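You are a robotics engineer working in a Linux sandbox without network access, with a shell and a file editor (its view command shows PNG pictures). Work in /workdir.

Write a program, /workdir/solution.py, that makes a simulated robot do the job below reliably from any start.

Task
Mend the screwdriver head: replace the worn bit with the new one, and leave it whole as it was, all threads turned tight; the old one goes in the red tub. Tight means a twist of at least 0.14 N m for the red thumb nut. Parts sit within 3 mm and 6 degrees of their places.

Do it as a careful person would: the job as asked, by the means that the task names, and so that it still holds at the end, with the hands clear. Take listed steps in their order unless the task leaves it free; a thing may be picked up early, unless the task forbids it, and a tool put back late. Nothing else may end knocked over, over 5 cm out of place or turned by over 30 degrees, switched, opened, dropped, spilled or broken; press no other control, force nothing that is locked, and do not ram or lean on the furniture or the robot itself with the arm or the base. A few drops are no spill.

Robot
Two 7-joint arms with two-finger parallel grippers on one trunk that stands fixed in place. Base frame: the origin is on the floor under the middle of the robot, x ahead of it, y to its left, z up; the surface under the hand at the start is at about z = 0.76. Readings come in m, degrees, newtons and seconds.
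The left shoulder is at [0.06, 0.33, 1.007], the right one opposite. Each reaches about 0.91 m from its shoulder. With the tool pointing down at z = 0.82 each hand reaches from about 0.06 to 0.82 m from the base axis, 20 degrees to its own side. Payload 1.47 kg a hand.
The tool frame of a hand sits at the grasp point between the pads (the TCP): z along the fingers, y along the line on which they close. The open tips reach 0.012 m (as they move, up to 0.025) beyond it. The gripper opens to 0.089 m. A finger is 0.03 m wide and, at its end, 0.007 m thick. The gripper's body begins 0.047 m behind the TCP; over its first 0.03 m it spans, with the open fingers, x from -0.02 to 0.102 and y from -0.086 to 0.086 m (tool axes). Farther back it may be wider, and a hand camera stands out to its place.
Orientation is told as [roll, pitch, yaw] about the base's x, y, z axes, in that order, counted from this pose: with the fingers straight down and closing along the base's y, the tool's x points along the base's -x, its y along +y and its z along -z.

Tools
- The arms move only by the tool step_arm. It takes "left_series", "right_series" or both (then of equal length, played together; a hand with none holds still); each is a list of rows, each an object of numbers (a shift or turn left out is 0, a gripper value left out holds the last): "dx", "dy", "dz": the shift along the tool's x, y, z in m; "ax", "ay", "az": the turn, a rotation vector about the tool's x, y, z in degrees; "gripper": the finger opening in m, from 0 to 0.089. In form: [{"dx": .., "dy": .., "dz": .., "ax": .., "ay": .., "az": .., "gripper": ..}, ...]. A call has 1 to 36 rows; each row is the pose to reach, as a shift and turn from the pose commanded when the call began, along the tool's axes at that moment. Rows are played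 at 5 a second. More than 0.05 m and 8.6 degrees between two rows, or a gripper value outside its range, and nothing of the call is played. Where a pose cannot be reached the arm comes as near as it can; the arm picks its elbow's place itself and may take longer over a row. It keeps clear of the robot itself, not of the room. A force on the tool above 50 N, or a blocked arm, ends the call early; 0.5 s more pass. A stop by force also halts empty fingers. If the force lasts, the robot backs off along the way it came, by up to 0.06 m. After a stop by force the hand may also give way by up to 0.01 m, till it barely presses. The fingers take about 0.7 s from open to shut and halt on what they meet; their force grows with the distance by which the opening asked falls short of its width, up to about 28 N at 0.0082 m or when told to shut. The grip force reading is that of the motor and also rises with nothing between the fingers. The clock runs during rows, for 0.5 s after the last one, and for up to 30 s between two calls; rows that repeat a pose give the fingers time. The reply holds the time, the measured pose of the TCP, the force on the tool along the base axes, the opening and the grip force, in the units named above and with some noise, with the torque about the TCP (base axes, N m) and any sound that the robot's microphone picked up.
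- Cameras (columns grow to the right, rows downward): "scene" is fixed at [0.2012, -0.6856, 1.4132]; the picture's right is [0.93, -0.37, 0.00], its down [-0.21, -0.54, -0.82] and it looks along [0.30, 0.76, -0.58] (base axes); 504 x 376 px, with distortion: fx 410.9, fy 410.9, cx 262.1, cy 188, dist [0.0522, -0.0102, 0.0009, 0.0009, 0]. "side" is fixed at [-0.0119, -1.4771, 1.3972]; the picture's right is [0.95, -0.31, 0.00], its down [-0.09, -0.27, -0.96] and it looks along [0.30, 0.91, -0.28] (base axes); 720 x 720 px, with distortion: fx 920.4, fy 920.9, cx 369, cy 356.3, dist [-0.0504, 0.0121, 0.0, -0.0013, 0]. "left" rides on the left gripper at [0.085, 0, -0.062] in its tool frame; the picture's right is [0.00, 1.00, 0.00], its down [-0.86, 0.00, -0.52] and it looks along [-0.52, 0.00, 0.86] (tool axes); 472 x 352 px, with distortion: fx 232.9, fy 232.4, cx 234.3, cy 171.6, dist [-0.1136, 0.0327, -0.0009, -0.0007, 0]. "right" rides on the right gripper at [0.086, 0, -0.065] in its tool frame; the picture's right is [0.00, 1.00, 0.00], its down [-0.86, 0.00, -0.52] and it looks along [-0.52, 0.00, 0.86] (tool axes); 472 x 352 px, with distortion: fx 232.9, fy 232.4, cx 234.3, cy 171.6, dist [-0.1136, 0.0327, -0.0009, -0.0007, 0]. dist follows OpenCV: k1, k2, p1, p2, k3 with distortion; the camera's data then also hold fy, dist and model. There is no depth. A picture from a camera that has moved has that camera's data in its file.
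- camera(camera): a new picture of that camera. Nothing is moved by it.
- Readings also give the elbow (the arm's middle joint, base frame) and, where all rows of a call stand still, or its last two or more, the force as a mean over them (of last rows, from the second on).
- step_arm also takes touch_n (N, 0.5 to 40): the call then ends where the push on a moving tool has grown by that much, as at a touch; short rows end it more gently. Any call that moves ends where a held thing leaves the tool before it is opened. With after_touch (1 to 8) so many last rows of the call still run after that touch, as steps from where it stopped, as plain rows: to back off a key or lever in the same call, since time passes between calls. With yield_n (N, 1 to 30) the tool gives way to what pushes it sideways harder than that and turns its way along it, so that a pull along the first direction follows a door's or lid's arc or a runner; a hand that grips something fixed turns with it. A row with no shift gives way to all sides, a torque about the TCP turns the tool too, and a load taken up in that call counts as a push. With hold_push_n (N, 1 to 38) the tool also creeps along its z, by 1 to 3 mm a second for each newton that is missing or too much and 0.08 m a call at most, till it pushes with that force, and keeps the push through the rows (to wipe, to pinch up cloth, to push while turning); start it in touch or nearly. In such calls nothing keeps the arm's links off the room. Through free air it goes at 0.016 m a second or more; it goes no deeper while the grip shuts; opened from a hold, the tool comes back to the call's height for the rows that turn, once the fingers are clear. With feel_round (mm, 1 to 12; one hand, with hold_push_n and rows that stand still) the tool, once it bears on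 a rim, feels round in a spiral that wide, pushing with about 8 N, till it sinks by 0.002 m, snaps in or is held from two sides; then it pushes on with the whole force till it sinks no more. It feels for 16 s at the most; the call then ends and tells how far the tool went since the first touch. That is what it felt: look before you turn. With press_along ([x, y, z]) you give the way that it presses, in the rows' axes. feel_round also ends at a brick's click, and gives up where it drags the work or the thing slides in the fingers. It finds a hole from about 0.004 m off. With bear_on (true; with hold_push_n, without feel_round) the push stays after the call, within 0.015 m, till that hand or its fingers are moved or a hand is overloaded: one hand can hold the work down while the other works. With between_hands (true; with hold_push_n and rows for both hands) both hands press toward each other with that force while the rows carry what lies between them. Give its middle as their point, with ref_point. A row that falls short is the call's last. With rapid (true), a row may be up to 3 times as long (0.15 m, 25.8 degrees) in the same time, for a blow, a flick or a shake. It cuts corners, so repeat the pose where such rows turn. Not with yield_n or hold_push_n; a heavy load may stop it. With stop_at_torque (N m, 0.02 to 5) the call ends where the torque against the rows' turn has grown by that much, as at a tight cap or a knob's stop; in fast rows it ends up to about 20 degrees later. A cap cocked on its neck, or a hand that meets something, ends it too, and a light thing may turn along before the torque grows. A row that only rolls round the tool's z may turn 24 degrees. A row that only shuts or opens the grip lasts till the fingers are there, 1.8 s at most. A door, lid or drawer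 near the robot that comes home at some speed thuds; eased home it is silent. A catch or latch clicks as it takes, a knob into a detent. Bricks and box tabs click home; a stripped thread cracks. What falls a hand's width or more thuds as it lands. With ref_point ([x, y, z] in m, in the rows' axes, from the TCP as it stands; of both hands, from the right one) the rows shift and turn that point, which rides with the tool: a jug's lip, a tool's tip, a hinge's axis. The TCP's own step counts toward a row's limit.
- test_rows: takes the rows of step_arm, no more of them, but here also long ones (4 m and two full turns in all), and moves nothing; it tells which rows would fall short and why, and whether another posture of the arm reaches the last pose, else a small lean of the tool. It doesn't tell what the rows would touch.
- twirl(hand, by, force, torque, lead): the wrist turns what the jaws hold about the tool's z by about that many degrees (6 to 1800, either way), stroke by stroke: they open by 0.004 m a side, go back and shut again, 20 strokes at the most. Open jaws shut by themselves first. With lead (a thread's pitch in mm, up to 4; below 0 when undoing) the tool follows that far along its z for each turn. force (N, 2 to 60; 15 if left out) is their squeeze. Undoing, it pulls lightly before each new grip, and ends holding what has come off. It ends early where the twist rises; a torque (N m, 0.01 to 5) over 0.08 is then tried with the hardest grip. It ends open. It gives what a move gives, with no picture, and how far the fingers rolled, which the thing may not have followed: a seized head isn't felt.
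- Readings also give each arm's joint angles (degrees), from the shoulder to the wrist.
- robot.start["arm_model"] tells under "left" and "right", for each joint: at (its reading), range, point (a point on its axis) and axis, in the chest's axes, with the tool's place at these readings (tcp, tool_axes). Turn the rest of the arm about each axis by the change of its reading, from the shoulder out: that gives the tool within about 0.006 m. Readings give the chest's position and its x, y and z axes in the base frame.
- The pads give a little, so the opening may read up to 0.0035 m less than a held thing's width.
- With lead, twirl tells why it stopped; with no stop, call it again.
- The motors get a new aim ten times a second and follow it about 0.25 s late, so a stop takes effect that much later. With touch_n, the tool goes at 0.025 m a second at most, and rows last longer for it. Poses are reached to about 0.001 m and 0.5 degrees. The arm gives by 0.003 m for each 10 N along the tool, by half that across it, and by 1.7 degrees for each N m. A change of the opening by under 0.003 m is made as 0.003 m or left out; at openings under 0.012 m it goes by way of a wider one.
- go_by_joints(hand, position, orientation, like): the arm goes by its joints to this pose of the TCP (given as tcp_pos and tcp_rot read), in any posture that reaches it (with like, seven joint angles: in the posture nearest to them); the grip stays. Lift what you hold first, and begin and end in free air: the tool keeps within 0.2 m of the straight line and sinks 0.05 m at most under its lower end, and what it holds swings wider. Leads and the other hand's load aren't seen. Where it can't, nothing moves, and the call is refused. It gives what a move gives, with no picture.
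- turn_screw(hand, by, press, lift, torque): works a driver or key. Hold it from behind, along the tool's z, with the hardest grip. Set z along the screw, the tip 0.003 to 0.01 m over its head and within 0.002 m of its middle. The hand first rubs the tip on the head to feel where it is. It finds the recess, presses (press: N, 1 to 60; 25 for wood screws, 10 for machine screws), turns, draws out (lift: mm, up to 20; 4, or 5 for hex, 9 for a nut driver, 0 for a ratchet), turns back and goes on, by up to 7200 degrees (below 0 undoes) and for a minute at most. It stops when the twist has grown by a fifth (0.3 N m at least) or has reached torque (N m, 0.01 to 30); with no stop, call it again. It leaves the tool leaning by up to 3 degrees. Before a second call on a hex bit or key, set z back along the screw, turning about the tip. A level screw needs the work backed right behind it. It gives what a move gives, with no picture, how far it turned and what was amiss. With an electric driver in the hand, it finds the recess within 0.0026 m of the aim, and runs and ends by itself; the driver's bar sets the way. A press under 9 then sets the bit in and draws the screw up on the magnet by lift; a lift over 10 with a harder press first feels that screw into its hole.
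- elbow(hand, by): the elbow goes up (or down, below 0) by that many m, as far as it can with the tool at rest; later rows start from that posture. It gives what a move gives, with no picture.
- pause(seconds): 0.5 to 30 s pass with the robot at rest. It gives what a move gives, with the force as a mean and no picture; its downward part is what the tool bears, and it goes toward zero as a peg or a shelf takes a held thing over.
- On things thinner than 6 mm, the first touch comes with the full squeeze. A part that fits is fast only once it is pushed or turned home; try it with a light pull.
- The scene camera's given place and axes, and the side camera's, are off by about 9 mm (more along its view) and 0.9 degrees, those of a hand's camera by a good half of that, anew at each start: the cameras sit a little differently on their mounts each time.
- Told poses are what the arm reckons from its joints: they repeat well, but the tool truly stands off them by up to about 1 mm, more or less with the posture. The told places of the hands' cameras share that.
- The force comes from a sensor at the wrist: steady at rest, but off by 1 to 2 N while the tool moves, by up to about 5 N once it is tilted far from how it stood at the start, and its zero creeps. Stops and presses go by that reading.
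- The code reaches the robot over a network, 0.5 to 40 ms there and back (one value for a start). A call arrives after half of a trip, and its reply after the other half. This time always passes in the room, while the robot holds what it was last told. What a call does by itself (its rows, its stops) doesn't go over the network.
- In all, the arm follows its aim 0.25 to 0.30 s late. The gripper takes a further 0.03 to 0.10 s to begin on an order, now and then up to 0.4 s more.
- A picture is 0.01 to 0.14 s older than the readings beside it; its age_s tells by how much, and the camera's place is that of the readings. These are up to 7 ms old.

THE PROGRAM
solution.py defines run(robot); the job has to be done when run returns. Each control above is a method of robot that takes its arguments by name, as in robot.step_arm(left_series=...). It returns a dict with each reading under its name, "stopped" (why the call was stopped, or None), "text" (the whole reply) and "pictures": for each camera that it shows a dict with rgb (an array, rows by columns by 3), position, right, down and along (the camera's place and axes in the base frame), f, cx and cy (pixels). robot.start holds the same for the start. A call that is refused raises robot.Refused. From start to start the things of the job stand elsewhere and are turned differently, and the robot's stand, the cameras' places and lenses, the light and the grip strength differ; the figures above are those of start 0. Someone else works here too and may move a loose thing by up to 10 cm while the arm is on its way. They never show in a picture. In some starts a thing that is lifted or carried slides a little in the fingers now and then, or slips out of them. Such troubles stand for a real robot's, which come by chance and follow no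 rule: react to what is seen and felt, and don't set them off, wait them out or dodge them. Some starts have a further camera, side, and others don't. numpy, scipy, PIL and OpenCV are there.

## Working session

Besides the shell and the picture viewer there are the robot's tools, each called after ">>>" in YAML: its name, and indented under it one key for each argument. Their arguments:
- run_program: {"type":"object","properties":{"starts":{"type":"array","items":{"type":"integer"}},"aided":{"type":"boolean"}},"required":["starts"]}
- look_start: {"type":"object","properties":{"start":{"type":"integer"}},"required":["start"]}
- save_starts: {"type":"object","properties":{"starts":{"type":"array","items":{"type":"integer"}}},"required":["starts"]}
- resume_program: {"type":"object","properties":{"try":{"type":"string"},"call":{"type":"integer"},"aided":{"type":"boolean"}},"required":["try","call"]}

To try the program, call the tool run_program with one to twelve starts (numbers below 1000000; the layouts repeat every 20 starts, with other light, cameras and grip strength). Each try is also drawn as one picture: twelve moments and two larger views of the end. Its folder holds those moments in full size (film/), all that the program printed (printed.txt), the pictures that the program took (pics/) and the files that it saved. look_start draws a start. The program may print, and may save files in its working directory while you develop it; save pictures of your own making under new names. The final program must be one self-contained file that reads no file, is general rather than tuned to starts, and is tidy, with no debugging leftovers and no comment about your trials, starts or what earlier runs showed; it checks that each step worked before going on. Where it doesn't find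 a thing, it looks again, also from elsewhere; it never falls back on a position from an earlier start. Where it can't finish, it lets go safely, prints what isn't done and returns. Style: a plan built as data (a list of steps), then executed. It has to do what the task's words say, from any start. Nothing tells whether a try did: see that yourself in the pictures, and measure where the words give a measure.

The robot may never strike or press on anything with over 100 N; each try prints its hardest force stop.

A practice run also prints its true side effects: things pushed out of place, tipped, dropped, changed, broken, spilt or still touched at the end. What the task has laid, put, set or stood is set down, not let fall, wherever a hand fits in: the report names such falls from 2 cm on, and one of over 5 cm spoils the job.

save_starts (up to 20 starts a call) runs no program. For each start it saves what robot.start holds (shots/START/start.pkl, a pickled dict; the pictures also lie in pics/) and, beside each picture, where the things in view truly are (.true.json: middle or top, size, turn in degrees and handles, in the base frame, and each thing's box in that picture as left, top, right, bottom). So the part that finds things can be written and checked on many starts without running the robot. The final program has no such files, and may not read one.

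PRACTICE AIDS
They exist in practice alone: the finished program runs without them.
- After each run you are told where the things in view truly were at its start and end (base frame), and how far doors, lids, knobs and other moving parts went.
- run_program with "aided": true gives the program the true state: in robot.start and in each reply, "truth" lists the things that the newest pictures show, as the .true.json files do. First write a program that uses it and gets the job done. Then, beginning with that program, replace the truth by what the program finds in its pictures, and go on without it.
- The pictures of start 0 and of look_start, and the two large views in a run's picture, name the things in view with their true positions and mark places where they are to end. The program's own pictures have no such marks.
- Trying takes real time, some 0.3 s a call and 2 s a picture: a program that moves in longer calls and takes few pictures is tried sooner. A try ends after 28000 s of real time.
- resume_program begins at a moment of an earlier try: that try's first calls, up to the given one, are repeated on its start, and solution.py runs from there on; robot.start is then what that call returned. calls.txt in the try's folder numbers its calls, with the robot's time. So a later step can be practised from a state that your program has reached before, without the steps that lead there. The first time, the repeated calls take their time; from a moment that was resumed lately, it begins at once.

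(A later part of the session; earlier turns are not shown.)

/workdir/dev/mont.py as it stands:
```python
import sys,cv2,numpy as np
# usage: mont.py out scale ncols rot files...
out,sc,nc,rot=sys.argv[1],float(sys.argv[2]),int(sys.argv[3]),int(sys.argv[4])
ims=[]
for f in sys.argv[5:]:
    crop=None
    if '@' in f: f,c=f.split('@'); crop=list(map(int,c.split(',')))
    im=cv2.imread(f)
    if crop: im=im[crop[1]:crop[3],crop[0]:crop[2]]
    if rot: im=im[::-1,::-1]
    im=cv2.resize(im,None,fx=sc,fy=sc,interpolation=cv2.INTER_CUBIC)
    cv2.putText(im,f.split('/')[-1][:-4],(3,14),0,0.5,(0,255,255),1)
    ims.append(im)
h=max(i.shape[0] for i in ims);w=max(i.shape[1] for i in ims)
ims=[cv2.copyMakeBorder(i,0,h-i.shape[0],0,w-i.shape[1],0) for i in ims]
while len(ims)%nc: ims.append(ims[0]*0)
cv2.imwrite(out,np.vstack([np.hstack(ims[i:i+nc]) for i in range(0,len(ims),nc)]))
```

>>> run_program:
  starts: [1,2,5,6,7,8,9,10,11,12]
  aided: true

```text
start 1: the program ran to its end; ended at 952 s after 590 calls; force stops 0; side effects: none; picture: runs/019_start1/film.png
truly, at the start (base frame, m): service stand middle [0.568, -0.207, 0.83], turned -116.0 degrees; new bit middle [0.514, -0.379, 0.8], turned -91.0 degrees; brass barrel middle [0.568, -0.207, 0.848], turned -116.0 degrees; nose yoke middle [0.56, -0.203, 0.897], turned -116.0 degrees; red thumb nut middle [0.586, -0.171, 0.891], turned -116.0 degrees; red thumb nut middle [0.55, -0.243, 0.891], turned -116.0 degrees; head scrap top [0.472, 0.163, 0.764], turned -102.0 degrees; red tub middle [0.472, 0.163, 0.777], turned -102.0 degrees; green bit stand middle [0.514, -0.379, 0.769], turned -91.0 degrees; tape strip middle [0.629, -0.256, 0.76], turned -89.0 degrees; round sticker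 middle [0.673, -0.191, 0.76], turned -18.0 degrees
truly, at the end (base frame, m): service stand middle [0.566, -0.207, 0.83], turned -116.0 degrees; new bit middle [0.566, -0.207, 0.859], turned -162.0 degrees; brass barrel middle [0.566, -0.207, 0.848], turned 145.0 degrees; nose yoke middle [0.559, -0.204, 0.897], turned -116.0 degrees; red thumb nut middle [0.584, -0.171, 0.891], turned 126.0 degrees; red thumb nut middle [0.548, -0.243, 0.891], turned 137.0 degrees; head scrap top [0.472, 0.163, 0.764], turned -102.0 degrees; tape strip middle [0.629, -0.256, 0.76], turned -89.0 degrees; green bit stand middle [0.513, -0.379, 0.769], turned -91.0 degrees; round sticker middle [0.673, -0.191, 0.76], turned -18.0 degrees; screwdriver head leaflet middle [0.791, -0.091, 0.893], turned -86.0 degrees; torn foam tray middle [0.728, -0.408, 0.767], turned -92.0 degrees; separator door middle [0.721, -0.608, 0.974], turned to 0.0 degrees (shut 0.0, open 110.0)
truly, parts that move: separator door turns from 0 (shut) to 110 (open) degrees: 0 at the start, 0 to 0 on the way, 0 at the end; vibration dial turns from -110 (shut) to 110 (open) degrees: -0 at the start, -0 to -0 on the way, -0 at the end; screwdriver trigger turns from 0 (shut) to 3 (open) degrees: -0 at the start, -0 to -0 on the way, -0 at the end; screwdriver direction switch slides from -4 (shut) to 4 (open) mm: -4 at the start, -4 to -4 on the way, -4 at the end
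The head is whole again with the new bit, and the worn bit lies in the tub.

start 2: the program ran to its end; ended at 1324 s after 893 calls; force stops 0; side effects: none; picture: runs/019_start2/film.png
truly, at the start (base frame, m): service stand middle [0.451, -0.238, 0.83], turned -65.0 degrees; new bit middle [0.397, -0.403, 0.8], turned -123.0 degrees; brass barrel middle [0.451, -0.238, 0.848], turned -65.0 degrees; nose yoke middle [0.443, -0.242, 0.897], turned -65.0 degrees; red thumb nut middle [0.434, -0.202, 0.891], turned -65.0 degrees; red thumb nut middle [0.468, -0.275, 0.891], turned -65.0 degrees; head scrap top [0.434, 0.128, 0.764], turned -68.0 degrees; red tub middle [0.434, 0.128, 0.777], turned -68.0 degrees; green bit stand middle [0.397, -0.403, 0.769], turned -123.0 degrees; screwdriver head leaflet middle [0.738, -0.16, 0.893], turned -91.0 degrees; separator door middle [0.654, -0.666, 0.974], turned to 0.0 degrees (shut 0.0, open 110.0); round sticker middle [0.622, -0.247, 0.76], turned -21.0 degrees; module holder middle [0.557, 0.263, 0.775], turned -88.0 degrees; vibration dial middle [0.646, -0.733, 1.068], turned to -0.0 degrees (shut -110.0, open 110.0)
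truly, at the end (base frame, m): service stand middle [0.451, -0.238, 0.83], turned -65.0 degrees; new bit middle [0.451, -0.239, 0.859], turned 37.0 degrees; brass barrel middle [0.452, -0.238, 0.848], turned -146.0 degrees; nose yoke middle [0.409, -0.362, 0.786], turned -110.0 degrees; red thumb nut middle [0.36, -0.105, 0.766], turned -42.0 degrees; red thumb nut middle [0.568, -0.127, 0.766], turned -55.0 degrees; worn bit middle [0.43, 0.145, 0.767], turned 15.0 degrees; head scrap top [0.434, 0.128, 0.764], turned -68.0 degrees; module holder middle [0.557, 0.263, 0.775], turned -88.0 degrees; red tub middle [0.434, 0.128, 0.777], turned -68.0 degrees; test button middle [0.733, 0.339, 0.822], slid to -0.0 (shut 0.0, open 0.002); pass tub middle [0.594, 0.462, 0.777], turned -94.0 degrees; module tester middle [0.763, 0.36, 0.802], turned -91.0 degrees
truly, parts that move: separator door turns from 0 (shut) to 110 (open) degrees: 0 at the start, 0 to 0 on the way, 0 at the end; vibration dial turns from -110 (shut) to 110 (open) degrees: -0 at the start, -0 to -0 on the way, -0 at the end; test button slides from 0 (shut) to 2 (open) mm: -0 at the start, -0 to -0 on the way, -0 at the end; tester power switch turns from -24 (shut) to 24 (open) degrees: -24 at the start, -24 to -24 on the way, -24 at the end; screwdriver trigger turns from 0 (shut) to 3 (open) degrees: -0 at the start, -0 to -0 on the way, -0 at the end; screwdriver direction switch slides from -4 (shut) to 4 (open) mm: -4 at the start, -4 to -4 on the way, -4 at the end; tester lid turns from 0 (shut) to 105 (open) degrees: 105 at the start, 105 to 105 on the way, 105 at the end
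t610 fit yoke : the fingers did not close on the yoke
t693 fit yoke : the yoke is not in its place
t857 fit yoke : the yoke is nowhere to be seen
t1011 fit yoke : the yoke is nowhere to be seen
t1165 fit yoke : there is no room to take the yoke
t1320 fit yoke : the yoke is nowhere to be seen
Stopped because the yoke is nowhere to be seen. Not done: fit yoke, screw_on second nut, screw_on first nut, withdraw

start 5: the program ran to its end; ended at 990 s after 567 calls; force stops 0; side effects: none; picture: runs/019_start5/film.png
truly, at the start (base frame, m): service stand middle [0.595, -0.089, 0.83], turned -59.0 degrees; new bit middle [0.597, -0.378, 0.8], turned -120.0 degrees; brass barrel middle [0.595, -0.089, 0.848], turned -59.0 degrees; nose yoke middle [0.588, -0.093, 0.897], turned -59.0 degrees; red thumb nut middle [0.574, -0.055, 0.891], turned -59.0 degrees; red thumb nut middle [0.616, -0.123, 0.891], turned -59.0 degrees; head scrap top [0.472, 0.174, 0.764], turned -96.0 degrees; red tub middle [0.472, 0.174, 0.777], turned -96.0 degrees
truly, at the end (base frame, m): service stand middle [0.595, -0.089, 0.83], turned -59.0 degrees; new bit middle [0.596, -0.089, 0.859], turned 46.0 degrees; brass barrel middle [0.596, -0.088, 0.848], turned -162.0 degrees; nose yoke middle [0.589, -0.093, 0.897], turned -59.0 degrees; red thumb nut middle [0.575, -0.055, 0.891], turned 162.0 degrees; red thumb nut middle [0.616, -0.123, 0.891], turned 114.0 degrees; worn bit middle [0.472, 0.169, 0.767], turned -2.0 degrees; head scrap top [0.472, 0.174, 0.764], turned -96.0 degrees; screwdriver head leaflet middle [0.861, -0.071, 0.893], turned -85.0 degrees; round sticker middle [0.729, -0.177, 0.76], turned -13.0 degrees; tape strip middle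 [0.691, -0.247, 0.76], turned -84.0 degrees; green bit stand middle [0.597, -0.378, 0.769], turned -120.0 degrees
truly, parts that move: screwdriver trigger turns from 0 (shut) to 3 (open) degrees: -0 at the start, -0 to -0 on the way, -0 at the end; screwdriver direction switch slides from -4 (shut) to 4 (open) mm: -4 at the start, -4 to -4 on the way, -4 at the end; separator door turns from 0 (shut) to 110 (open) degrees: 0 at the start, 0 to 0 on the way, 0 at the end; tester power switch turns from -24 (shut) to 24 (open) degrees: -24 at the start, -24 to -24 on the way, -24 at the end; test button slides from 0 (shut) to 2 (open) mm: -0 at the start, -0 to -0 on the way, -0 at the end
The head is whole again with the new bit, and the worn bit lies in the tub.

start 6: the program ran to its end; ended at 986 s after 568 calls; force stops 0; side effects: none; picture: runs/019_start6/film.png
truly, at the start (base frame, m): service stand middle [0.579, -0.038, 0.83], turned -109.0 degrees; new bit middle [0.575, -0.322, 0.8], turned -61.0 degrees; brass barrel middle [0.579, -0.038, 0.848], turned -109.0 degrees; nose yoke middle [0.571, -0.035, 0.897], turned -109.0 degrees; red thumb nut middle [0.592, 0.0, 0.891], turned -109.0 degrees; red thumb nut middle [0.566, -0.076, 0.891], turned -109.0 degrees; head scrap top [0.557, 0.138, 0.764], turned -85.0 degrees; red tub middle [0.557, 0.138, 0.777], turned -85.0 degrees
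truly, at the end (base frame, m): service stand middle [0.579, -0.038, 0.83], turned -109.0 degrees; new bit middle [0.579, -0.038, 0.859], turned -141.0 degrees; brass barrel middle [0.579, -0.037, 0.848], turned 165.0 degrees; nose yoke middle [0.571, -0.036, 0.897], turned -109.0 degrees; red thumb nut middle [0.592, 0.0, 0.891], turned -95.0 degrees; red thumb nut middle [0.566, -0.076, 0.891], turned 137.0 degrees; worn bit middle [0.555, 0.134, 0.767], turned 164.0 degrees; head scrap top [0.557, 0.138, 0.764], turned -85.0 degrees; green bit stand middle [0.575, -0.322, 0.769], turned -61.0 degrees
truly, parts that move: screwdriver direction switch slides from -4 (shut) to 4 (open) mm: -4 at the start, -4 to -4 on the way, -4 at the end; screwdriver trigger turns from 0 (shut) to 3 (open) degrees: -0 at the start, -0 to -0 on the way, -0 at the end; separator door turns from 0 (shut) to 110 (open) degrees: 0 at the start, 0 to 0 on the way, 0 at the end; test button slides from 0 (shut) to 2 (open) mm: -0 at the start, -0 to -0 on the way, -0 at the end
The head is whole again with the new bit, and the worn bit lies in the tub.

start 7: the program ran to its end; ended at 984 s after 588 calls; force stops 0; side effects: none; picture: runs/019_start7/film.png
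truly, at the start (base frame, m): service stand middle [0.388, -0.143, 0.83], turned -94.0 degrees; new bit middle [0.534, -0.327, 0.8], turned -59.0 degrees; brass barrel middle [0.388, -0.143, 0.848], turned -94.0 degrees; nose yoke middle [0.38, -0.142, 0.897], turned -94.0 degrees; red thumb nut middle [0.391, -0.103, 0.891], turned -94.0 degrees; red thumb nut middle [0.385, -0.183, 0.891], turned -94.0 degrees; head scrap top [0.417, 0.201, 0.764], turned -86.0 degrees; green bit stand middle [0.534, -0.327, 0.769], turned -59.0 degrees; red tub middle [0.417, 0.201, 0.777], turned -86.0 degrees; tape strip middle [0.657, -0.227, 0.76], turned -86.0 degrees
truly, at the end (base frame, m): service stand middle [0.388, -0.143, 0.83], turned -94.0 degrees; new bit middle [0.388, -0.143, 0.859], turned -122.0 degrees; brass barrel middle [0.388, -0.143, 0.848], turned 175.0 degrees; nose yoke middle [0.38, -0.142, 0.897], turned -94.0 degrees; red thumb nut middle [0.391, -0.103, 0.891], turned 144.0 degrees; red thumb nut middle [0.385, -0.183, 0.891], turned -69.0 degrees; worn bit middle [0.416, 0.198, 0.767], turned 1.0 degrees; head scrap top [0.417, 0.201, 0.764], turned -86.0 degrees; green bit stand middle [0.534, -0.327, 0.769], turned -59.0 degrees; tape strip middle [0.657, -0.227, 0.76], turned -86.0 degrees
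truly, parts that move: separator door turns from 0 (shut) to 110 (open) degrees: 0 at the start, 0 to 0 on the way, 0 at the end; vibration dial turns from -110 (shut) to 110 (open) degrees: -0 at the start, -0 to -0 on the way, -0 at the end; screwdriver trigger turns from 0 (shut) to 3 (open) degrees: -0 at the start, -0 to -0 on the way, -0 at the end; screwdriver direction switch slides from -4 (shut) to 4 (open) mm: -4 at the start, -4 to -4 on the way, -4 at the end; test button slides from 0 (shut) to 2 (open) mm: -0 at the start, -0 to -0 on the way, -0 at the end
t651 screw_on second nut : the fingers did not close on the second nut
The head is whole again with the new bit, and the worn bit lies in the tub.

start 8: the program ran to its end; ended at 1014 s after 606 calls; force stops 0; side effects: none; picture: runs/019_start8/film.png
truly, at the start (base frame, m): service stand middle [0.422, -0.099, 0.83], turned -46.0 degrees; new bit middle [0.435, -0.45, 0.8], turned -73.0 degrees; brass barrel middle [0.422, -0.099, 0.848], turned -46.0 degrees; nose yoke middle [0.416, -0.105, 0.897], turned -46.0 degrees; red thumb nut middle [0.394, -0.071, 0.891], turned -46.0 degrees; red thumb nut middle [0.45, -0.128, 0.891], turned -46.0 degrees; head scrap top [0.464, 0.128, 0.764], turned -91.0 degrees; tape strip middle [0.568, -0.346, 0.76], turned -93.0 degrees; red tub middle [0.464, 0.128, 0.777], turned -91.0 degrees; round sticker middle [0.617, -0.284, 0.76], turned -22.0 degrees; green bit stand middle [0.435, -0.45, 0.769], turned -73.0 degrees; screwdriver head leaflet middle [0.759, -0.208, 0.893], turned -95.0 degrees; module holder middle [0.569, 0.227, 0.775], turned -89.0 degrees
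truly, at the end (base frame, m): service stand middle [0.421, -0.1, 0.83], turned -46.0 degrees; new bit middle [0.421, -0.1, 0.859], turned 109.0 degrees; brass barrel middle [0.421, -0.1, 0.848], turned 87.0 degrees; nose yoke middle [0.415, -0.106, 0.897], turned -46.0 degrees; red thumb nut middle [0.393, -0.071, 0.891], turned 76.0 degrees; red thumb nut middle [0.449, -0.129, 0.891], turned 62.0 degrees; worn bit middle [0.469, 0.123, 0.767], turned -4.0 degrees; head scrap top [0.464, 0.128, 0.764], turned -91.0 degrees; screwdriver head leaflet middle [0.759, -0.208, 0.893], turned -95.0 degrees; round sticker middle [0.617, -0.284, 0.76], turned -22.0 degrees; red tub middle [0.464, 0.128, 0.777], turned -91.0 degrees; tape strip middle [0.568, -0.346, 0.76], turned -93.0 degrees
truly, parts that move: tester power switch turns from -24 (shut) to 24 (open) degrees: -24 at the start, -24 to -24 on the way, -24 at the end; test button slides from 0 (shut) to 2 (open) mm: -0 at the start, -0 to -0 on the way, -0 at the end; separator door turns from 0 (shut) to 110 (open) degrees: 0 at the start, 0 to 0 on the way, 0 at the end; screwdriver trigger turns from 0 (shut) to 3 (open) degrees: -0 at the start, -0 to -0 on the way, -0 at the end; screwdriver direction switch slides from -4 (shut) to 4 (open) mm: -4 at the start, -4 to -4 on the way, -4 at the end
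The head is whole again with the new bit, and the worn bit lies in the tub.

start 9: the program ran to its end; ended at 464 s after 290 calls; force stops 0; side effects: none; picture: runs/019_start9/film.png
truly, at the start (base frame, m): service stand middle [0.512, -0.153, 0.83], turned -83.0 degrees; new bit middle [0.635, -0.27, 0.8], turned -87.0 degrees; brass barrel middle [0.512, -0.153, 0.848], turned -83.0 degrees; nose yoke middle [0.503, -0.154, 0.897], turned -83.0 degrees; red thumb nut middle [0.507, -0.114, 0.891], turned -83.0 degrees; red thumb nut middle [0.516, -0.193, 0.891], turned -83.0 degrees; head scrap top [0.503, 0.235, 0.764], turned -108.0 degrees; red tub middle [0.503, 0.235, 0.777], turned -108.0 degrees
truly, at the end (base frame, m): service stand middle [0.512, -0.153, 0.83], turned -83.0 degrees; new bit middle [0.635, -0.27, 0.8], turned -87.0 degrees; return spring middle [0.417, -0.278, 0.769], turned -97.0 degrees; brass barrel middle [0.435, 0.106, 0.785], turned -56.0 degrees; nose yoke middle [0.459, -0.428, 0.784], turned -169.0 degrees; black collar middle [0.612, -0.391, 0.771], turned -126.0 degrees; red thumb nut middle [0.545, -0.352, 0.766], turned -113.0 degrees; red thumb nut middle [0.479, -0.311, 0.766], turned -93.0 degrees; worn bit middle [0.546, 0.027, 0.763], turned 10.0 degrees; head scrap top [0.503, 0.235, 0.764], turned -108.0 degrees; red tub middle [0.503, 0.235, 0.777], turned -108.0 degrees; screwdriver head leaflet middle [0.863, -0.001, 0.893], turned -87.0 degrees; round sticker middle [0.761, -0.107, 0.76], turned -13.0 degrees; tape strip middle [0.723, -0.176, 0.76], turned -84.0 degrees
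truly, parts that move: screwdriver direction switch slides from -4 (shut) to 4 (open) mm: -4 at the start, -4 to -4 on the way, -4 at the end; screwdriver trigger turns from 0 (shut) to 3 (open) degrees: -0 at the start, -0 to -0 on the way, -0 at the end; vibration dial turns from -110 (shut) to 110 (open) degrees: -0 at the start, -0 to -0 on the way, -0 at the end; separator door turns from 0 (shut) to 110 (open) degrees: 0 at the start, 0 to 0 on the way, 0 at the end; feeder power switch turns from -24 (shut) to 24 (open) degrees: 24 at the start, 24 to 24 on the way, 24 at the end
t375 scrap worn bit : the part slipped in the fingers
t386 scrap worn bit : lying
t403 scrap worn bit : lying
t421 scrap worn bit : lying
t440 scrap worn bit : lying
t458 scrap worn bit : lying
Stopped because lying. Not done: scrap worn bit, fit new bit, fit collar, fit spring, fit barrel, fit yoke, screw_on second nut, screw_on first nut, withdraw

start 10: the program ran to its end; ended at 940 s after 550 calls; force stops 0; side effects: none; picture: runs/019_start10/film.png
truly, at the start (base frame, m): service stand middle [0.478, -0.117, 0.83], turned -173.0 degrees; new bit middle [0.494, -0.348, 0.8], turned -74.0 degrees; brass barrel middle [0.478, -0.117, 0.848], turned -173.0 degrees; nose yoke middle [0.477, -0.108, 0.897], turned -173.0 degrees; red thumb nut middle [0.517, -0.112, 0.891], turned -173.0 degrees; red thumb nut middle [0.438, -0.121, 0.891], turned -173.0 degrees; head scrap top [0.618, 0.172, 0.764], turned -107.0 degrees; green bit stand middle [0.494, -0.348, 0.769], turned -74.0 degrees
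truly, at the end (base frame, m): service stand middle [0.478, -0.117, 0.83], turned -174.0 degrees; new bit middle [0.478, -0.117, 0.859], turned 143.0 degrees; brass barrel middle [0.478, -0.117, 0.848], turned 109.0 degrees; nose yoke middle [0.478, -0.108, 0.897], turned -173.0 degrees; red thumb nut middle [0.518, -0.112, 0.891], turned 18.0 degrees; red thumb nut middle [0.438, -0.121, 0.891], turned -3.0 degrees; worn bit middle [0.618, 0.167, 0.767], turned 164.0 degrees; head scrap top [0.618, 0.172, 0.764], turned -107.0 degrees; green bit stand middle [0.494, -0.348, 0.769], turned -74.0 degrees; tape strip middle [0.683, -0.265, 0.76], turned -97.0 degrees
truly, parts that move: separator door turns from 0 (shut) to 110 (open) degrees: 0 at the start, 0 to 0 on the way, 0 at the end; screwdriver trigger turns from 0 (shut) to 3 (open) degrees: -0 at the start, -0 to -0 on the way, -0 at the end; screwdriver direction switch slides from -4 (shut) to 4 (open) mm: -4 at the start, -4 to -4 on the way, -4 at the end; tester power switch turns from -24 (shut) to 24 (open) degrees: -24 at the start, -24 to -24 on the way, -24 at the end; test button slides from 0 (shut) to 2 (open) mm: -0 at the start, -0 to -0 on the way, -0 at the end
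The head is whole again with the new bit, and the worn bit lies in the tub.

start 11: the program ran to its end; ended at 942 s after 562 calls; force stops 0; side effects: none; picture: runs/019_start11/film.png
truly, at the start (base frame, m): service stand middle [0.462, -0.213, 0.83], turned -106.0 degrees; new bit middle [0.447, -0.358, 0.8], turned -85.0 degrees; brass barrel middle [0.462, -0.213, 0.848], turned -106.0 degrees; nose yoke middle [0.454, -0.211, 0.897], turned -106.0 degrees; red thumb nut middle [0.473, -0.175, 0.891], turned -106.0 degrees; red thumb nut middle [0.451, -0.251, 0.891], turned -106.0 degrees; head scrap top [0.446, 0.176, 0.764], turned -94.0 degrees; red tub middle [0.446, 0.176, 0.777], turned -94.0 degrees; green bit stand middle [0.447, -0.358, 0.769], turned -85.0 degrees; tape strip middle [0.612, -0.267, 0.76], turned -89.0 degrees; module holder middle [0.573, 0.305, 0.775], turned -85.0 degrees
truly, at the end (base frame, m): service stand middle [0.462, -0.213, 0.83], turned -106.0 degrees; new bit middle [0.462, -0.213, 0.859], turned -56.0 degrees; brass barrel middle [0.463, -0.212, 0.848], turned 160.0 degrees; nose yoke middle [0.455, -0.21, 0.897], turned -106.0 degrees; red thumb nut middle [0.473, -0.175, 0.891], turned -36.0 degrees; red thumb nut middle [0.451, -0.251, 0.891], turned 154.0 degrees; worn bit middle [0.438, 0.173, 0.767], turned -177.0 degrees; head scrap top [0.446, 0.176, 0.764], turned -94.0 degrees; green bit stand middle [0.447, -0.358, 0.769], turned -85.0 degrees; tape strip middle [0.612, -0.267, 0.76], turned -89.0 degrees; round sticker middle [0.657, -0.201, 0.76], turned -18.0 degrees; screwdriver head leaflet middle [0.788, -0.108, 0.893], turned -94.0 degrees
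truly, parts that move: tester power switch turns from -24 (shut) to 24 (open) degrees: -24 at the start, -24 to -24 on the way, -24 at the end; screwdriver trigger turns from 0 (shut) to 3 (open) degrees: -0 at the start, -0 to -0 on the way, -0 at the end; separator door turns from 0 (shut) to 110 (open) degrees: 0 at the start, 0 to 0 on the way, 0 at the end; screwdriver direction switch slides from -4 (shut) to 4 (open) mm: -4 at the start, -4 to -4 on the way, -4 at the end; manual feed button slides from 0 (shut) to 2 (open) mm: -0 at the start, -0 to -0 on the way, -0 at the end; change bit button slides from 0 (shut) to 2 (open) mm: -0 at the start, -0 to -0 on the way, -0 at the end; test button slides from 0 (shut) to 2 (open) mm: -0 at the start, -0 to -0 on the way, -0 at the end
The head is whole again with the new bit, and the worn bit lies in the tub.

start 12: the program ran to its end; ended at 877 s after 564 calls; force stops 0; side effects: none; picture: runs/019_start12/film.png
truly, at the start (base frame, m): service stand middle [0.615, 0.001, 0.83], turned -76.0 degrees; new bit middle [0.614, -0.249, 0.8], turned -52.0 degrees; brass barrel middle [0.615, 0.001, 0.848], turned -76.0 degrees; nose yoke middle [0.607, -0.001, 0.897], turned -76.0 degrees; red thumb nut middle [0.606, 0.039, 0.891], turned -76.0 degrees; red thumb nut middle [0.625, -0.038, 0.891], turned -76.0 degrees; head scrap top [0.498, 0.32, 0.764], turned -70.0 degrees
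truly, at the end (base frame, m): service stand middle [0.615, 0.0, 0.83], turned -76.0 degrees; new bit middle [0.615, 0.0, 0.859], turned -96.0 degrees; return spring middle [0.615, 0.0, 0.861], turned -158.0 degrees; brass barrel middle [0.616, 0.001, 0.848], turned -147.0 degrees; nose yoke middle [0.459, -0.179, 0.784], turned -130.0 degrees; red thumb nut middle [0.457, 0.023, 0.766], turned -72.0 degrees; red thumb nut middle [0.469, -0.064, 0.766], turned -68.0 degrees; worn bit middle [0.499, 0.316, 0.767], turned -4.0 degrees; head scrap top [0.498, 0.32, 0.764], turned -70.0 degrees; green bit stand middle [0.614, -0.249, 0.769], turned -52.0 degrees; tape strip middle [0.708, -0.121, 0.76], turned -85.0 degrees
truly, parts that move: screwdriver trigger turns from 0 (shut) to 3 (open) degrees: -0 at the start, -0 to -0 on the way, -0 at the end; separator door turns from 0 (shut) to 110 (open) degrees: 0 at the start, 0 to 0 on the way, 0 at the end; screwdriver direction switch slides from -4 (shut) to 4 (open) mm: -4 at the start, -4 to -4 on the way, -4 at the end; vibration dial turns from -110 (shut) to 110 (open) degrees: -0 at the start, -0 to -0 on the way, -0 at the end; feeder power switch turns from -24 (shut) to 24 (open) degrees: 24 at the start, 24 to 24 on the way, 24 at the end; test button slides from 0 (shut) to 2 (open) mm: -0 at the start, -0 to -0 on the way, -0 at the end
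t616 fit yoke : the part slipped in the fingers
t655 fit yoke : the yoke does not go on
t710 fit yoke : the yoke does not go on
t757 fit yoke : the yoke does not go on
t809 fit yoke : the yoke does not go on
t861 fit yoke : the yoke does not go on
Stopped because the yoke does not go on. Not done: fit yoke, screw_on second nut, screw_on first nut, withdraw
```

```bash
cd /workdir; for s in 2 12; do echo "#### $s"; sed -n '/== take_off yoke/,/== take_off barrel/p;/== fit yoke/,$p' runs/019_start$s/log.txt | cut -c1-300 | awk '/pic .*wide/{next}{print}' | head -48; done
```

```text
#### 2
== take_off yoke t237 [  59.7  -20.6  -20.5  132.3   -7.6   67.3 -143.2]
  pic p015_check
  shift 0.0004
  grip yoke t249 [0.4509, -0.2385, 0.9132] [0.0, 0.1, -155.7] e [-0.3, 0.1, 0.2] F [-0.2, -0.3, 0.0] Tz -0.02 w 0.016
  hold [ 0.2156  0.     16.2004] 0.0
  drawn t252 [0.4509, -0.2386, 0.9308] [-0.1, 0.1, -155.7] e [0.0, -0.1, -0.2] F [0.3, -0.5, -1.1] Tz 0.0 w 0.016
  pic p016_spot
  down yoke -0.1 t263 [0.4858, -0.0373, 0.8001] [0.0, 0.0, -85.4] e [-0.3, -0.1, 0.0] F [-0.1, -0.4, 0.7] Tz 0.01 w 0.016 stopped in row 2: TOUCH
== take_off barrel t267 [ 39.6   8.1  -5.5 103.3   0.8  68.5 -60.7]
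== fit yoke t589 [-11.2  -8.5  23.9 137.6   4.5  50.   75.1]
  pic p038_close
  pic p039_close
  seen yoke at [ 0.4858 -0.0371] -> (array([ 0.4857, -0.0374,  0.784 ]), array([0., 0., 1.]), 4.8, 1.0) true [0.416, 0.015, 0.784] 7.0 0
  grip yoke t610 [0.4857, -0.0373, 0.8] [0.1, 0.0, -85.3] e [-0.0, 0.1, 0.0] F [-0.4, -0.3, -0.2] Tz 0.0 w 0.0
  TROUBLE the fingers did not close on the yoke t610 [0.4857, -0.0373, 0.8] [0.1, 0.0, -85.3] e [-0.0, 0.1, 0.0] F [-0.4, -0.3, -0.2] Tz 0.0 w 0.0
  pic p041_close
  pic p042_close
  seen yoke at [ 0.4186 -0.0027] -> (array([0.4153, 0.0236, 0.784 ]), array([0., 0., 1.]), 6.3, 1.0) true [0.416, 0.015, 0.784] 7.0 0
  grip yoke t637 [0.4158, 0.0242, 0.8] [0.0, 0.0, -83.5] e [0.5, 0.6, 0.0] F [-0.6, 0.1, -0.1] Tz 0.01 w 0.016
  hold [-0.5122 -0.     16.    ] 0.0
  pic p043_check
  shift 0.0004
  sunk yoke 27.9 t651 [0.4522, -0.2385, 0.9409] [-0.1, -0.1, -155.4] e [0.5, -0.1, -0.1] F [-0.4, 0.2, -0.1] Tz 0.0 w 0.016 stopped in row 4: TOUCH
  felt 22.6 t668 [0.4504, -0.2421, 0.9356] [-0.5, 0.4, -158.8] e [0.0, 0.0, 0.0] F [-0.4, 0.2, 5.1] Tz -0.17 w 0.0163 the right tool went since the first touch: [-0.0014, -0.0038, -0.0053]
  felt 20.3 t680 [0.444, -0.2415, 0.9333] [1.7, 0.1, -154.8] e [0.0, 0.0, 0.0] F [0.1, -0.5, 0.8] Tz 0.01 w 0.0156 the right tool went since the first touch: [-0.0066, 0.0006, -0.0025] stopped in row 5: it sank and bears again, or is held from two sides; the commanded pose is now the measured one
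  felt 20.2 t687 [0.4472, -0.2415, 0.9332] [1.6, -0.3, -156.5] e [0.0, 0.0, 0.0] F [-0.1, -0.3, 0.7] Tz -0.01 w 0.0156 the right tool went since the first touch: [0.0026, -0.0003, 0.0001] stopped in row 5: it sank and bears again, or is held from two sides; the commanded pose is now the measured one
  felt top -4.6 t693 [0.4511, -0.2388, 0.9054] [0.2, 0.0, -155.4] e [-0.1, -0.2, -0.6] F [-0.1, -0.5, 0.0] Tz 0.0 w 0.0308
  TROUBLE the yoke is not in its place t693 [0.4511, -0.2388, 0.9054] [0.2, 0.0, -155.4] e [-0.1, -0.2, -0.6] F [-0.1, -0.5, 0.0] Tz 0.0 w 0.0308
  pic p044_check
  shift 0.0003
  felt top -4.2 t705 [0.4516, -0.2384, 0.9058] [-0.2, -0.1, -155.4] e [0.4, 0.2, -0.2] F [-0.6, -0.3, 0.0] Tz 0.0 w 0.03
  pic p046_close
  pic p047_close
  seen yoke at [ 0.3994 -0.3646] -> None true [0.409, -0.362, 0.786] -110.0 91
  pic p050_close
  pic p051_close
  seen yoke at [ 0.4936 -0.2375] -> None true [0.409, -0.362, 0.786] -110.0 91
  pic p053_close
  pic p054_close
  seen yoke at [ 0.3999 -0.2216] -> None true [0.409, -0.362, 0.786] -110.0 91
  pic p055_close
  pic p056_close
  seen yoke at [ 0.3935 -0.244 ] -> None true [0.409, -0.362, 0.786] -110.0 91
  pic p059_close
  pic p060_close
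  seen yoke at [ 0.3945 -0.3403] -> None true [0.409, -0.362, 0.786] -110.0 91
  pic p062_close
  pic p063_close
#### 12
== take_off yoke t240 [  40.    10.6    1.7  100.1   -0.3   69.1 -149.9]
  pic p015_check
  shift 0.0003
  grip yoke t251 [0.6159, 0.0011, 0.9135] [-0.1, 0.0, -165.9] e [0.7, 0.4, 0.5] F [0.8, -0.1, -0.1] Tz 0.0 w 0.0158
  hold [-0.745   0.     16.4995] 0.0
  drawn t255 [0.6164, 0.0014, 0.9315] [-0.1, 0.0, -165.9] e [0.5, 0.3, 0.5] F [0.2, -0.3, -1.6] Tz -0.02 w 0.0158
  pic p016_spot
  down yoke -0.2 t265 [0.4663, -0.1842, 0.8003] [0.0, 0.0, 139.7] e [0.7, 0.3, -0.0] F [0.8, -0.2, 0.2] Tz -0.01 w 0.0158 stopped in row 2: TOUCH
== take_off barrel t269 [ 53.2  -9.9 -31.6 122.1  -5.7  66.3  64.6]
== fit yoke t596 [ 14.4  41.3  24.9  72.9 -17.3  69.6 -64.3]
  pic p039_close
  pic p040_close
  seen yoke at [ 0.4657 -0.1837] -> (array([ 0.4658, -0.1842,  0.784 ]), array([0., 0., 1.]), -130.5, 1.0) true [0.459, -0.179, 0.784] -131.0 0
  grip yoke t613 [0.4661, -0.1846, 0.7993] [0.0, 0.0, -40.4] e [0.3, -0.4, -0.7] F [0.2, -1.1, 0.7] Tz -0.02 w 0.0158
  hold [ 0.4978  0.     15.3   ] 0.0
  TROUBLE the part slipped in the fingers t616 [0.4664, -0.1843, 0.9322] [0.0, -0.1, -40.4] e [0.6, -0.1, -0.5] F [0.6, -0.2, 0.4] Tz -0.01 w 0.0 stopped in row 4: the held thing left the tool; the commanded pose is now the measured one
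  pic p042_close
  pic p043_close
  seen yoke at [ 0.447 -0.168] -> (array([ 0.4679, -0.1834,  0.784 ]), array([0., 0., 1.]), -129.1, 1.0) true [0.461, -0.178, 0.784] -129.0 0
  grip yoke t638 [0.4676, -0.1835, 0.7999] [0.0, 0.2, -39.0] e [-0.3, -0.1, -0.1] F [0.7, -0.4, 0.1] Tz 0.0 w 0.0158
  hold [-0.2245  0.     15.8993] 0.0
  pic p044_check
  shift 0.001
  pic p045_check
  shift 0.0006
  sunk yoke 0.0 t655 [0.6152, 0.0007, 0.9129] [0.0, -0.1, 14.2] e [0.2, 0.1, 5.0] F [-0.9, -1.8, 6.0] Tz 0.0 w 0.0158
  TROUBLE the yoke does not go on t655 [0.6152, 0.0007, 0.9129] [0.0, -0.1, 14.2] e [0.2, 0.1, 5.0] F [-0.9, -1.8, 6.0] Tz 0.0 w 0.0158
  pic p046_spot
  down yoke -0.3 t667 [0.4647, -0.1842, 0.7996] [-0.1, -0.2, -40.5] e [-0.1, -0.4, -0.0] F [0.8, -0.5, -0.1] Tz 0.0 w 0.0158 stopped in row 2: TOUCH
  pic p047_close
  pic p048_close
  seen yoke at [ 0.4649 -0.1844] -> (array([ 0.4644, -0.1841,  0.784 ]), array([0., 0., 1.]), -130.8, 1.0) true [0.458, -0.179, 0.784] -131.0 0
  grip yoke t694 [0.464, -0.184, 0.8001] [-0.1, 0.3, -40.5] e [-0.4, 0.1, 0.1] F [0.6, -0.7, 0.6] Tz -0.02 w 0.0158
  hold [-0.4357  0.     16.0976] 0.0
  pic p049_check
  shift 0.0006
  sunk yoke 0.0 t710 [0.6149, 0.001, 0.9131] [0.4, -0.3, 14.5] e [0.1, 0.4, 5.0] F [-0.5, -0.2, 5.5] Tz -0.02 w 0.0158
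  TROUBLE the yoke does not go on t710 [0.6149, 0.001, 0.9131] [0.4, -0.3, 14.5] e [0.1, 0.4, 5.0] F [-0.5, -0.2, 5.5] Tz -0.02 w 0.0158
  pic p050_spot
  down yoke -0.3 t721 [0.4647, -0.1838, 0.7998] [-0.1, -0.2, -40.4] e [0.1, -0.2, -0.1] F [0.4, -0.7, 0.0] Tz -0.02 w 0.0158 stopped in row 2: TOUCH
  pic p051_close
  pic p052_close
  seen yoke at [ 0.4651 -0.1841] -> (array([ 0.4651, -0.1843,  0.784 ]), array([0., 0., 1.]), -130.8, 1.0) true [0.459, -0.179, 0.784] -131.0 0
  grip yoke t741 [0.4649, -0.1843, 0.8001] [0.0, 0.1, -40.5] e [-0.2, 0.0, 0.1] F [0.2, -1.4, 1.6] Tz -0.01 w 0.0158
  hold [-0.1833  0.     16.0997] 0.0
  pic p053_check
  shift 0.0006
  sunk yoke 0.1 t757 [0.6154, 0.0006, 0.9132] [-0.1, -0.3, 14.2] e [0.3, -0.0, 5.1] F [-0.8, -2.4, 7.6] Tz 0.0 w 0.0158
```

```bash
cd /workdir; sed -n '/== scrap/,$p' runs/019_start9/log.txt | cut -c1-330 | head -20; echo; sed -n '/== screw_on second/,$p' runs/019_start7/log.txt | cut -c1-300 | head -20; grep -h "  down" runs/019_start*/log.txt | awk '{for(i=2;i<=NF;i++) if($i ~ /^t[0-9]/){printf "%s:%s ", $2,$(i-1); break}} NR%6==0{print ""}'
```

```text
== scrap worn bit t356 [ -2.   15.9  -5.   93.1   1.6  71.2 -61.2]
  pic p024_check
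  shift 0.0002
  grip worn bit t367 [0.5198, -0.1506, 0.8842] [0.1, -24.9, -165.1] e [0.5, -0.2, -0.1] F [0.4, -0.1, -0.2] Tz -0.01 w 0.004
  hold [ 3.2209 -0.     26.2869] -24.93
  drawn t370 [0.5202, -0.1498, 0.9021] [0.1, -24.9, -165.1] e [0.4, 0.8, -0.2] F [0.2, 0.0, -0.4] Tz -0.01 w 0.004
  TROUBLE the part slipped in the fingers t375 [0.5352, 0.1334, 0.9983] [0.1, 27.2, -74.5] e [0.1, -0.1, -1.1] F [0.2, -0.3, -0.1] Tz 0.01 w 0.0 heard: thud stopped in row 15: the held thing left the tool; the commanded pose is now the measured one
  pic p025_wide
  pic p026_close
  pic p027_close
  seen worn bit at [0.5454 0.0353] -> (array([0.5453, 0.0345, 0.7627]), array([-0.15,  0.99,  0.  ]), 0.0, 0.69) true [0.546, 0.027, 0.763] 10.0 92
  TROUBLE lying t386 [0.5456, 0.0353, 0.8503] [0.0, 0.1, 0.2] e [0.1, -0.0, 0.2] F [0.0, -0.2, 0.1] Tz -0.01 w 0.0887
  pic p028_close
  pic p029_close
  seen worn bit at [0.5453 0.0345] -> (array([0.5454, 0.0347, 0.7627]), array([-0.15,  0.99,  0.  ]), 0.0, 0.69) true [0.546, 0.027, 0.763] 10.0 92
  TROUBLE lying t403 [0.5453, 0.0347, 0.8506] [-0.1, -0.1, 0.4] e [0.0, 0.1, 0.4] F [0.3, -0.3, -0.1] Tz -0.01 w 0.0887
  pic p030_close
  pic p031_close
  seen worn bit at [0.5454 0.0347] -> (array([0.5454, 0.0343, 0.7627]), array([-0.15,  0.99,  0.  ]), 0.0, 0.68) true [0.546, 0.027, 0.763] 10.0 92
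  TROUBLE lying t421 [0.5454, 0.0346, 0.8498] [-0.1, 0.1, 0.0] e [-0.0, -0.0, -0.1] F [0.2, -0.2, -0.2] Tz -0.01 w 0.0887

== screw_on second nut t631 [-20.1 -20.2  47.8 140.6  18.5  54.8  19. ]
  pic p042_close
  pic p043_close
  seen second nut at [0.351  0.0135] -> (array([0.351 , 0.0138, 0.766 ]), array([0., 0., 1.]), 0.0, 0.87) true [0.352, 0.015, 0.766] -74.0 0
  grip second nut t651 [0.3506, 0.0138, 0.7868] [0.0, 0.1, -75.0] e [-0.4, 0.0, -0.2] F [-0.5, -0.2, -0.3] Tz -0.02 w 0.0
  TROUBLE the fingers did not close on the second nut t651 [0.3506, 0.0138, 0.7868] [0.0, 0.1, -75.0] e [-0.4, 0.0, -0.2] F [-0.5, -0.2, -0.3] Tz -0.02 w 0.0
  pic p044_wide
  pic p045_close
  pic p046_close
  seen second nut at [0.295  0.0256] -> (array([0.2959, 0.0258, 0.766 ]), array([0., 0., 1.]), 0.0, 0.88) true [0.297, 0.027, 0.766] -72.0 0
  grip second nut t673 [0.296, 0.0255, 0.7869] [0.1, 0.0, -60.1] e [0.1, -0.3, -0.1] F [-0.4, -0.1, -0.4] Tz -0.01 w 0.0221
  grip second nut t677 [0.2957, 0.0261, 0.7872] [0.1, -0.2, 30.1] e [-0.2, 0.3, 0.2] F [-0.3, -0.2, -0.3] Tz -0.01 w 0.0216
  hold [ 0.1143 -0.     21.1991] 0.0
  pic p047_check
  shift 0.0009
  pic p048_check
  shift 0.0006
  sunk second nut 0.1 t694 [0.3906, -0.103, 0.9173] [-0.2, 0.2, -93.9] e [0.9, 0.2, 0.1] F [-0.4, -0.3, -0.1] Tz 0.02 w 0.0212 stopped in row 2: TOUCH
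  grip second nut t701 [0.3901, -0.1031, 0.9128] [-0.2, -0.1, 9.7] e [0.4, -0.1, -0.2] F [-0.5, -1.9, -0.4] Tz 0.01 w 0.0216
  turned t708 [0.3906, -0.1031, 0.9125] [0.1, -0.1, 59.6] e [0.9, -0.1, 0.4] F [-0.9, -1.2, 2.3] Tz -0.02 w 0.0212
first:1.1 second:1.0 yoke:0.0 barrel:0.3 spring:-0.1 collar:-0.1 
first:1.1 second:1.0 yoke:0.2 barrel:0.2 spring:-0.6 collar:-0.3 
first:0.8 second:0.8 yoke:-0.2 barrel:0.1 spring:-0.4 collar:0.0 
first:0.3 second:0.9 yoke:-0.2 barrel:0.0 spring:-0.1 collar:12.8 
yoke:-0.3 yoke:-0.3 yoke:0.0 yoke:-0.2 yoke:-0.5 first:0.9 
second:0.7 yoke:-0.1 barrel:-0.2 spring:0.1 collar:0.0 first:1.0 
second:1.3 yoke:-0.9 barrel:0.1 spring:-0.6 collar:-0.1 first:0.7 
second:1.0 yoke:-0.1 barrel:-0.1 spring:-0.4 collar:-0.2 first:1.0 
second:0.6 yoke:-0.1 barrel:-0.1 spring:-0.4 collar:-0.0 first:1.2 
second:1.2 yoke:-0.5 barrel:-0.2 spring:-0.1 collar:-0.1 first:0.8 
second:0.7 yoke:1.4 barrel:0.0 spring:-0.3 collar:1.4 
```

```bash
cd /workdir; python3 dev/mont.py m.png 1.5 2 0 runs/019_start2/p043_check.png runs/019_start2/p046_close.png runs/019_start2/p047_close.png runs/019_start2/p045_wide.png runs/019_start9/p026_close.png runs/019_start9/p027_close.png; grep -h -E "  sunk|  felt [-0-9]" runs/01[49]_start*/log.txt | awk '{o=""; for(i=1;i<=NF;i++){ if($i ~ /^t[0-9]/) break; o=o" "$i}; if($2=="new") printf "\n"; printf "%s;", o}' | sed 's/ sunk//g'
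```

```text
 new bit 12.2; felt -0.1; collar -1.0; collar -0.6; collar -1.0; collar -0.9; collar -0.9; collar -0.8; spring 0.0; barrel 0.1; yoke 9.0; felt -2.4; second nut -0.2; first nut -0.3;
 new bit 13.4; felt -0.2; collar -0.7; spring 0.1; barrel -0.0; yoke 0.2; second nut -0.0; first nut -0.2;
 new bit 12.8; felt 0.2; collar -0.8; spring -0.2; barrel -0.2; yoke 0.0; second nut 0.0; first nut -0.2;
 new bit -0.2;
 new bit -0.3; collar -0.7; spring 0.1; barrel -0.2; yoke 0.1; second nut 0.3; first nut -0.2;
 new bit -0.2; collar -0.7; spring 0.2; barrel 0.1; yoke 0.0; second nut 0.0; first nut 0.1;
 new bit 0.2; collar -0.6; spring -0.1; barrel 0.1; yoke -0.2; second nut -0.3; first nut 0.0;
 new bit 0.0; collar -0.7; spring 0.1; barrel 0.1; yoke 0.0; yoke 0.0; yoke 0.1; yoke -0.0; yoke -0.3;
 new bit -0.0; collar -0.7; spring -0.1; barrel -0.0; yoke 27.9; felt 22.6; felt 20.3; felt 20.2;
 new bit -0.2; collar -0.8; spring -0.1; barrel -0.1; yoke 0.2; second nut 0.1; first nut -0.2;
 new bit -0.1; collar -0.5; spring -0.3; barrel -0.0; yoke 27.4; felt 10.5; felt -0.5; second nut -0.1; first nut -0.2;
 new bit 0.1; collar 8.0; felt -0.7; spring -0.1; barrel 0.0; yoke -0.4; second nut 0.1; first nut -0.2;
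 new bit -0.5; collar -1.1; spring 0.0; barrel -0.6; yoke 0.0; second nut -0.4; first nut -0.3;
```

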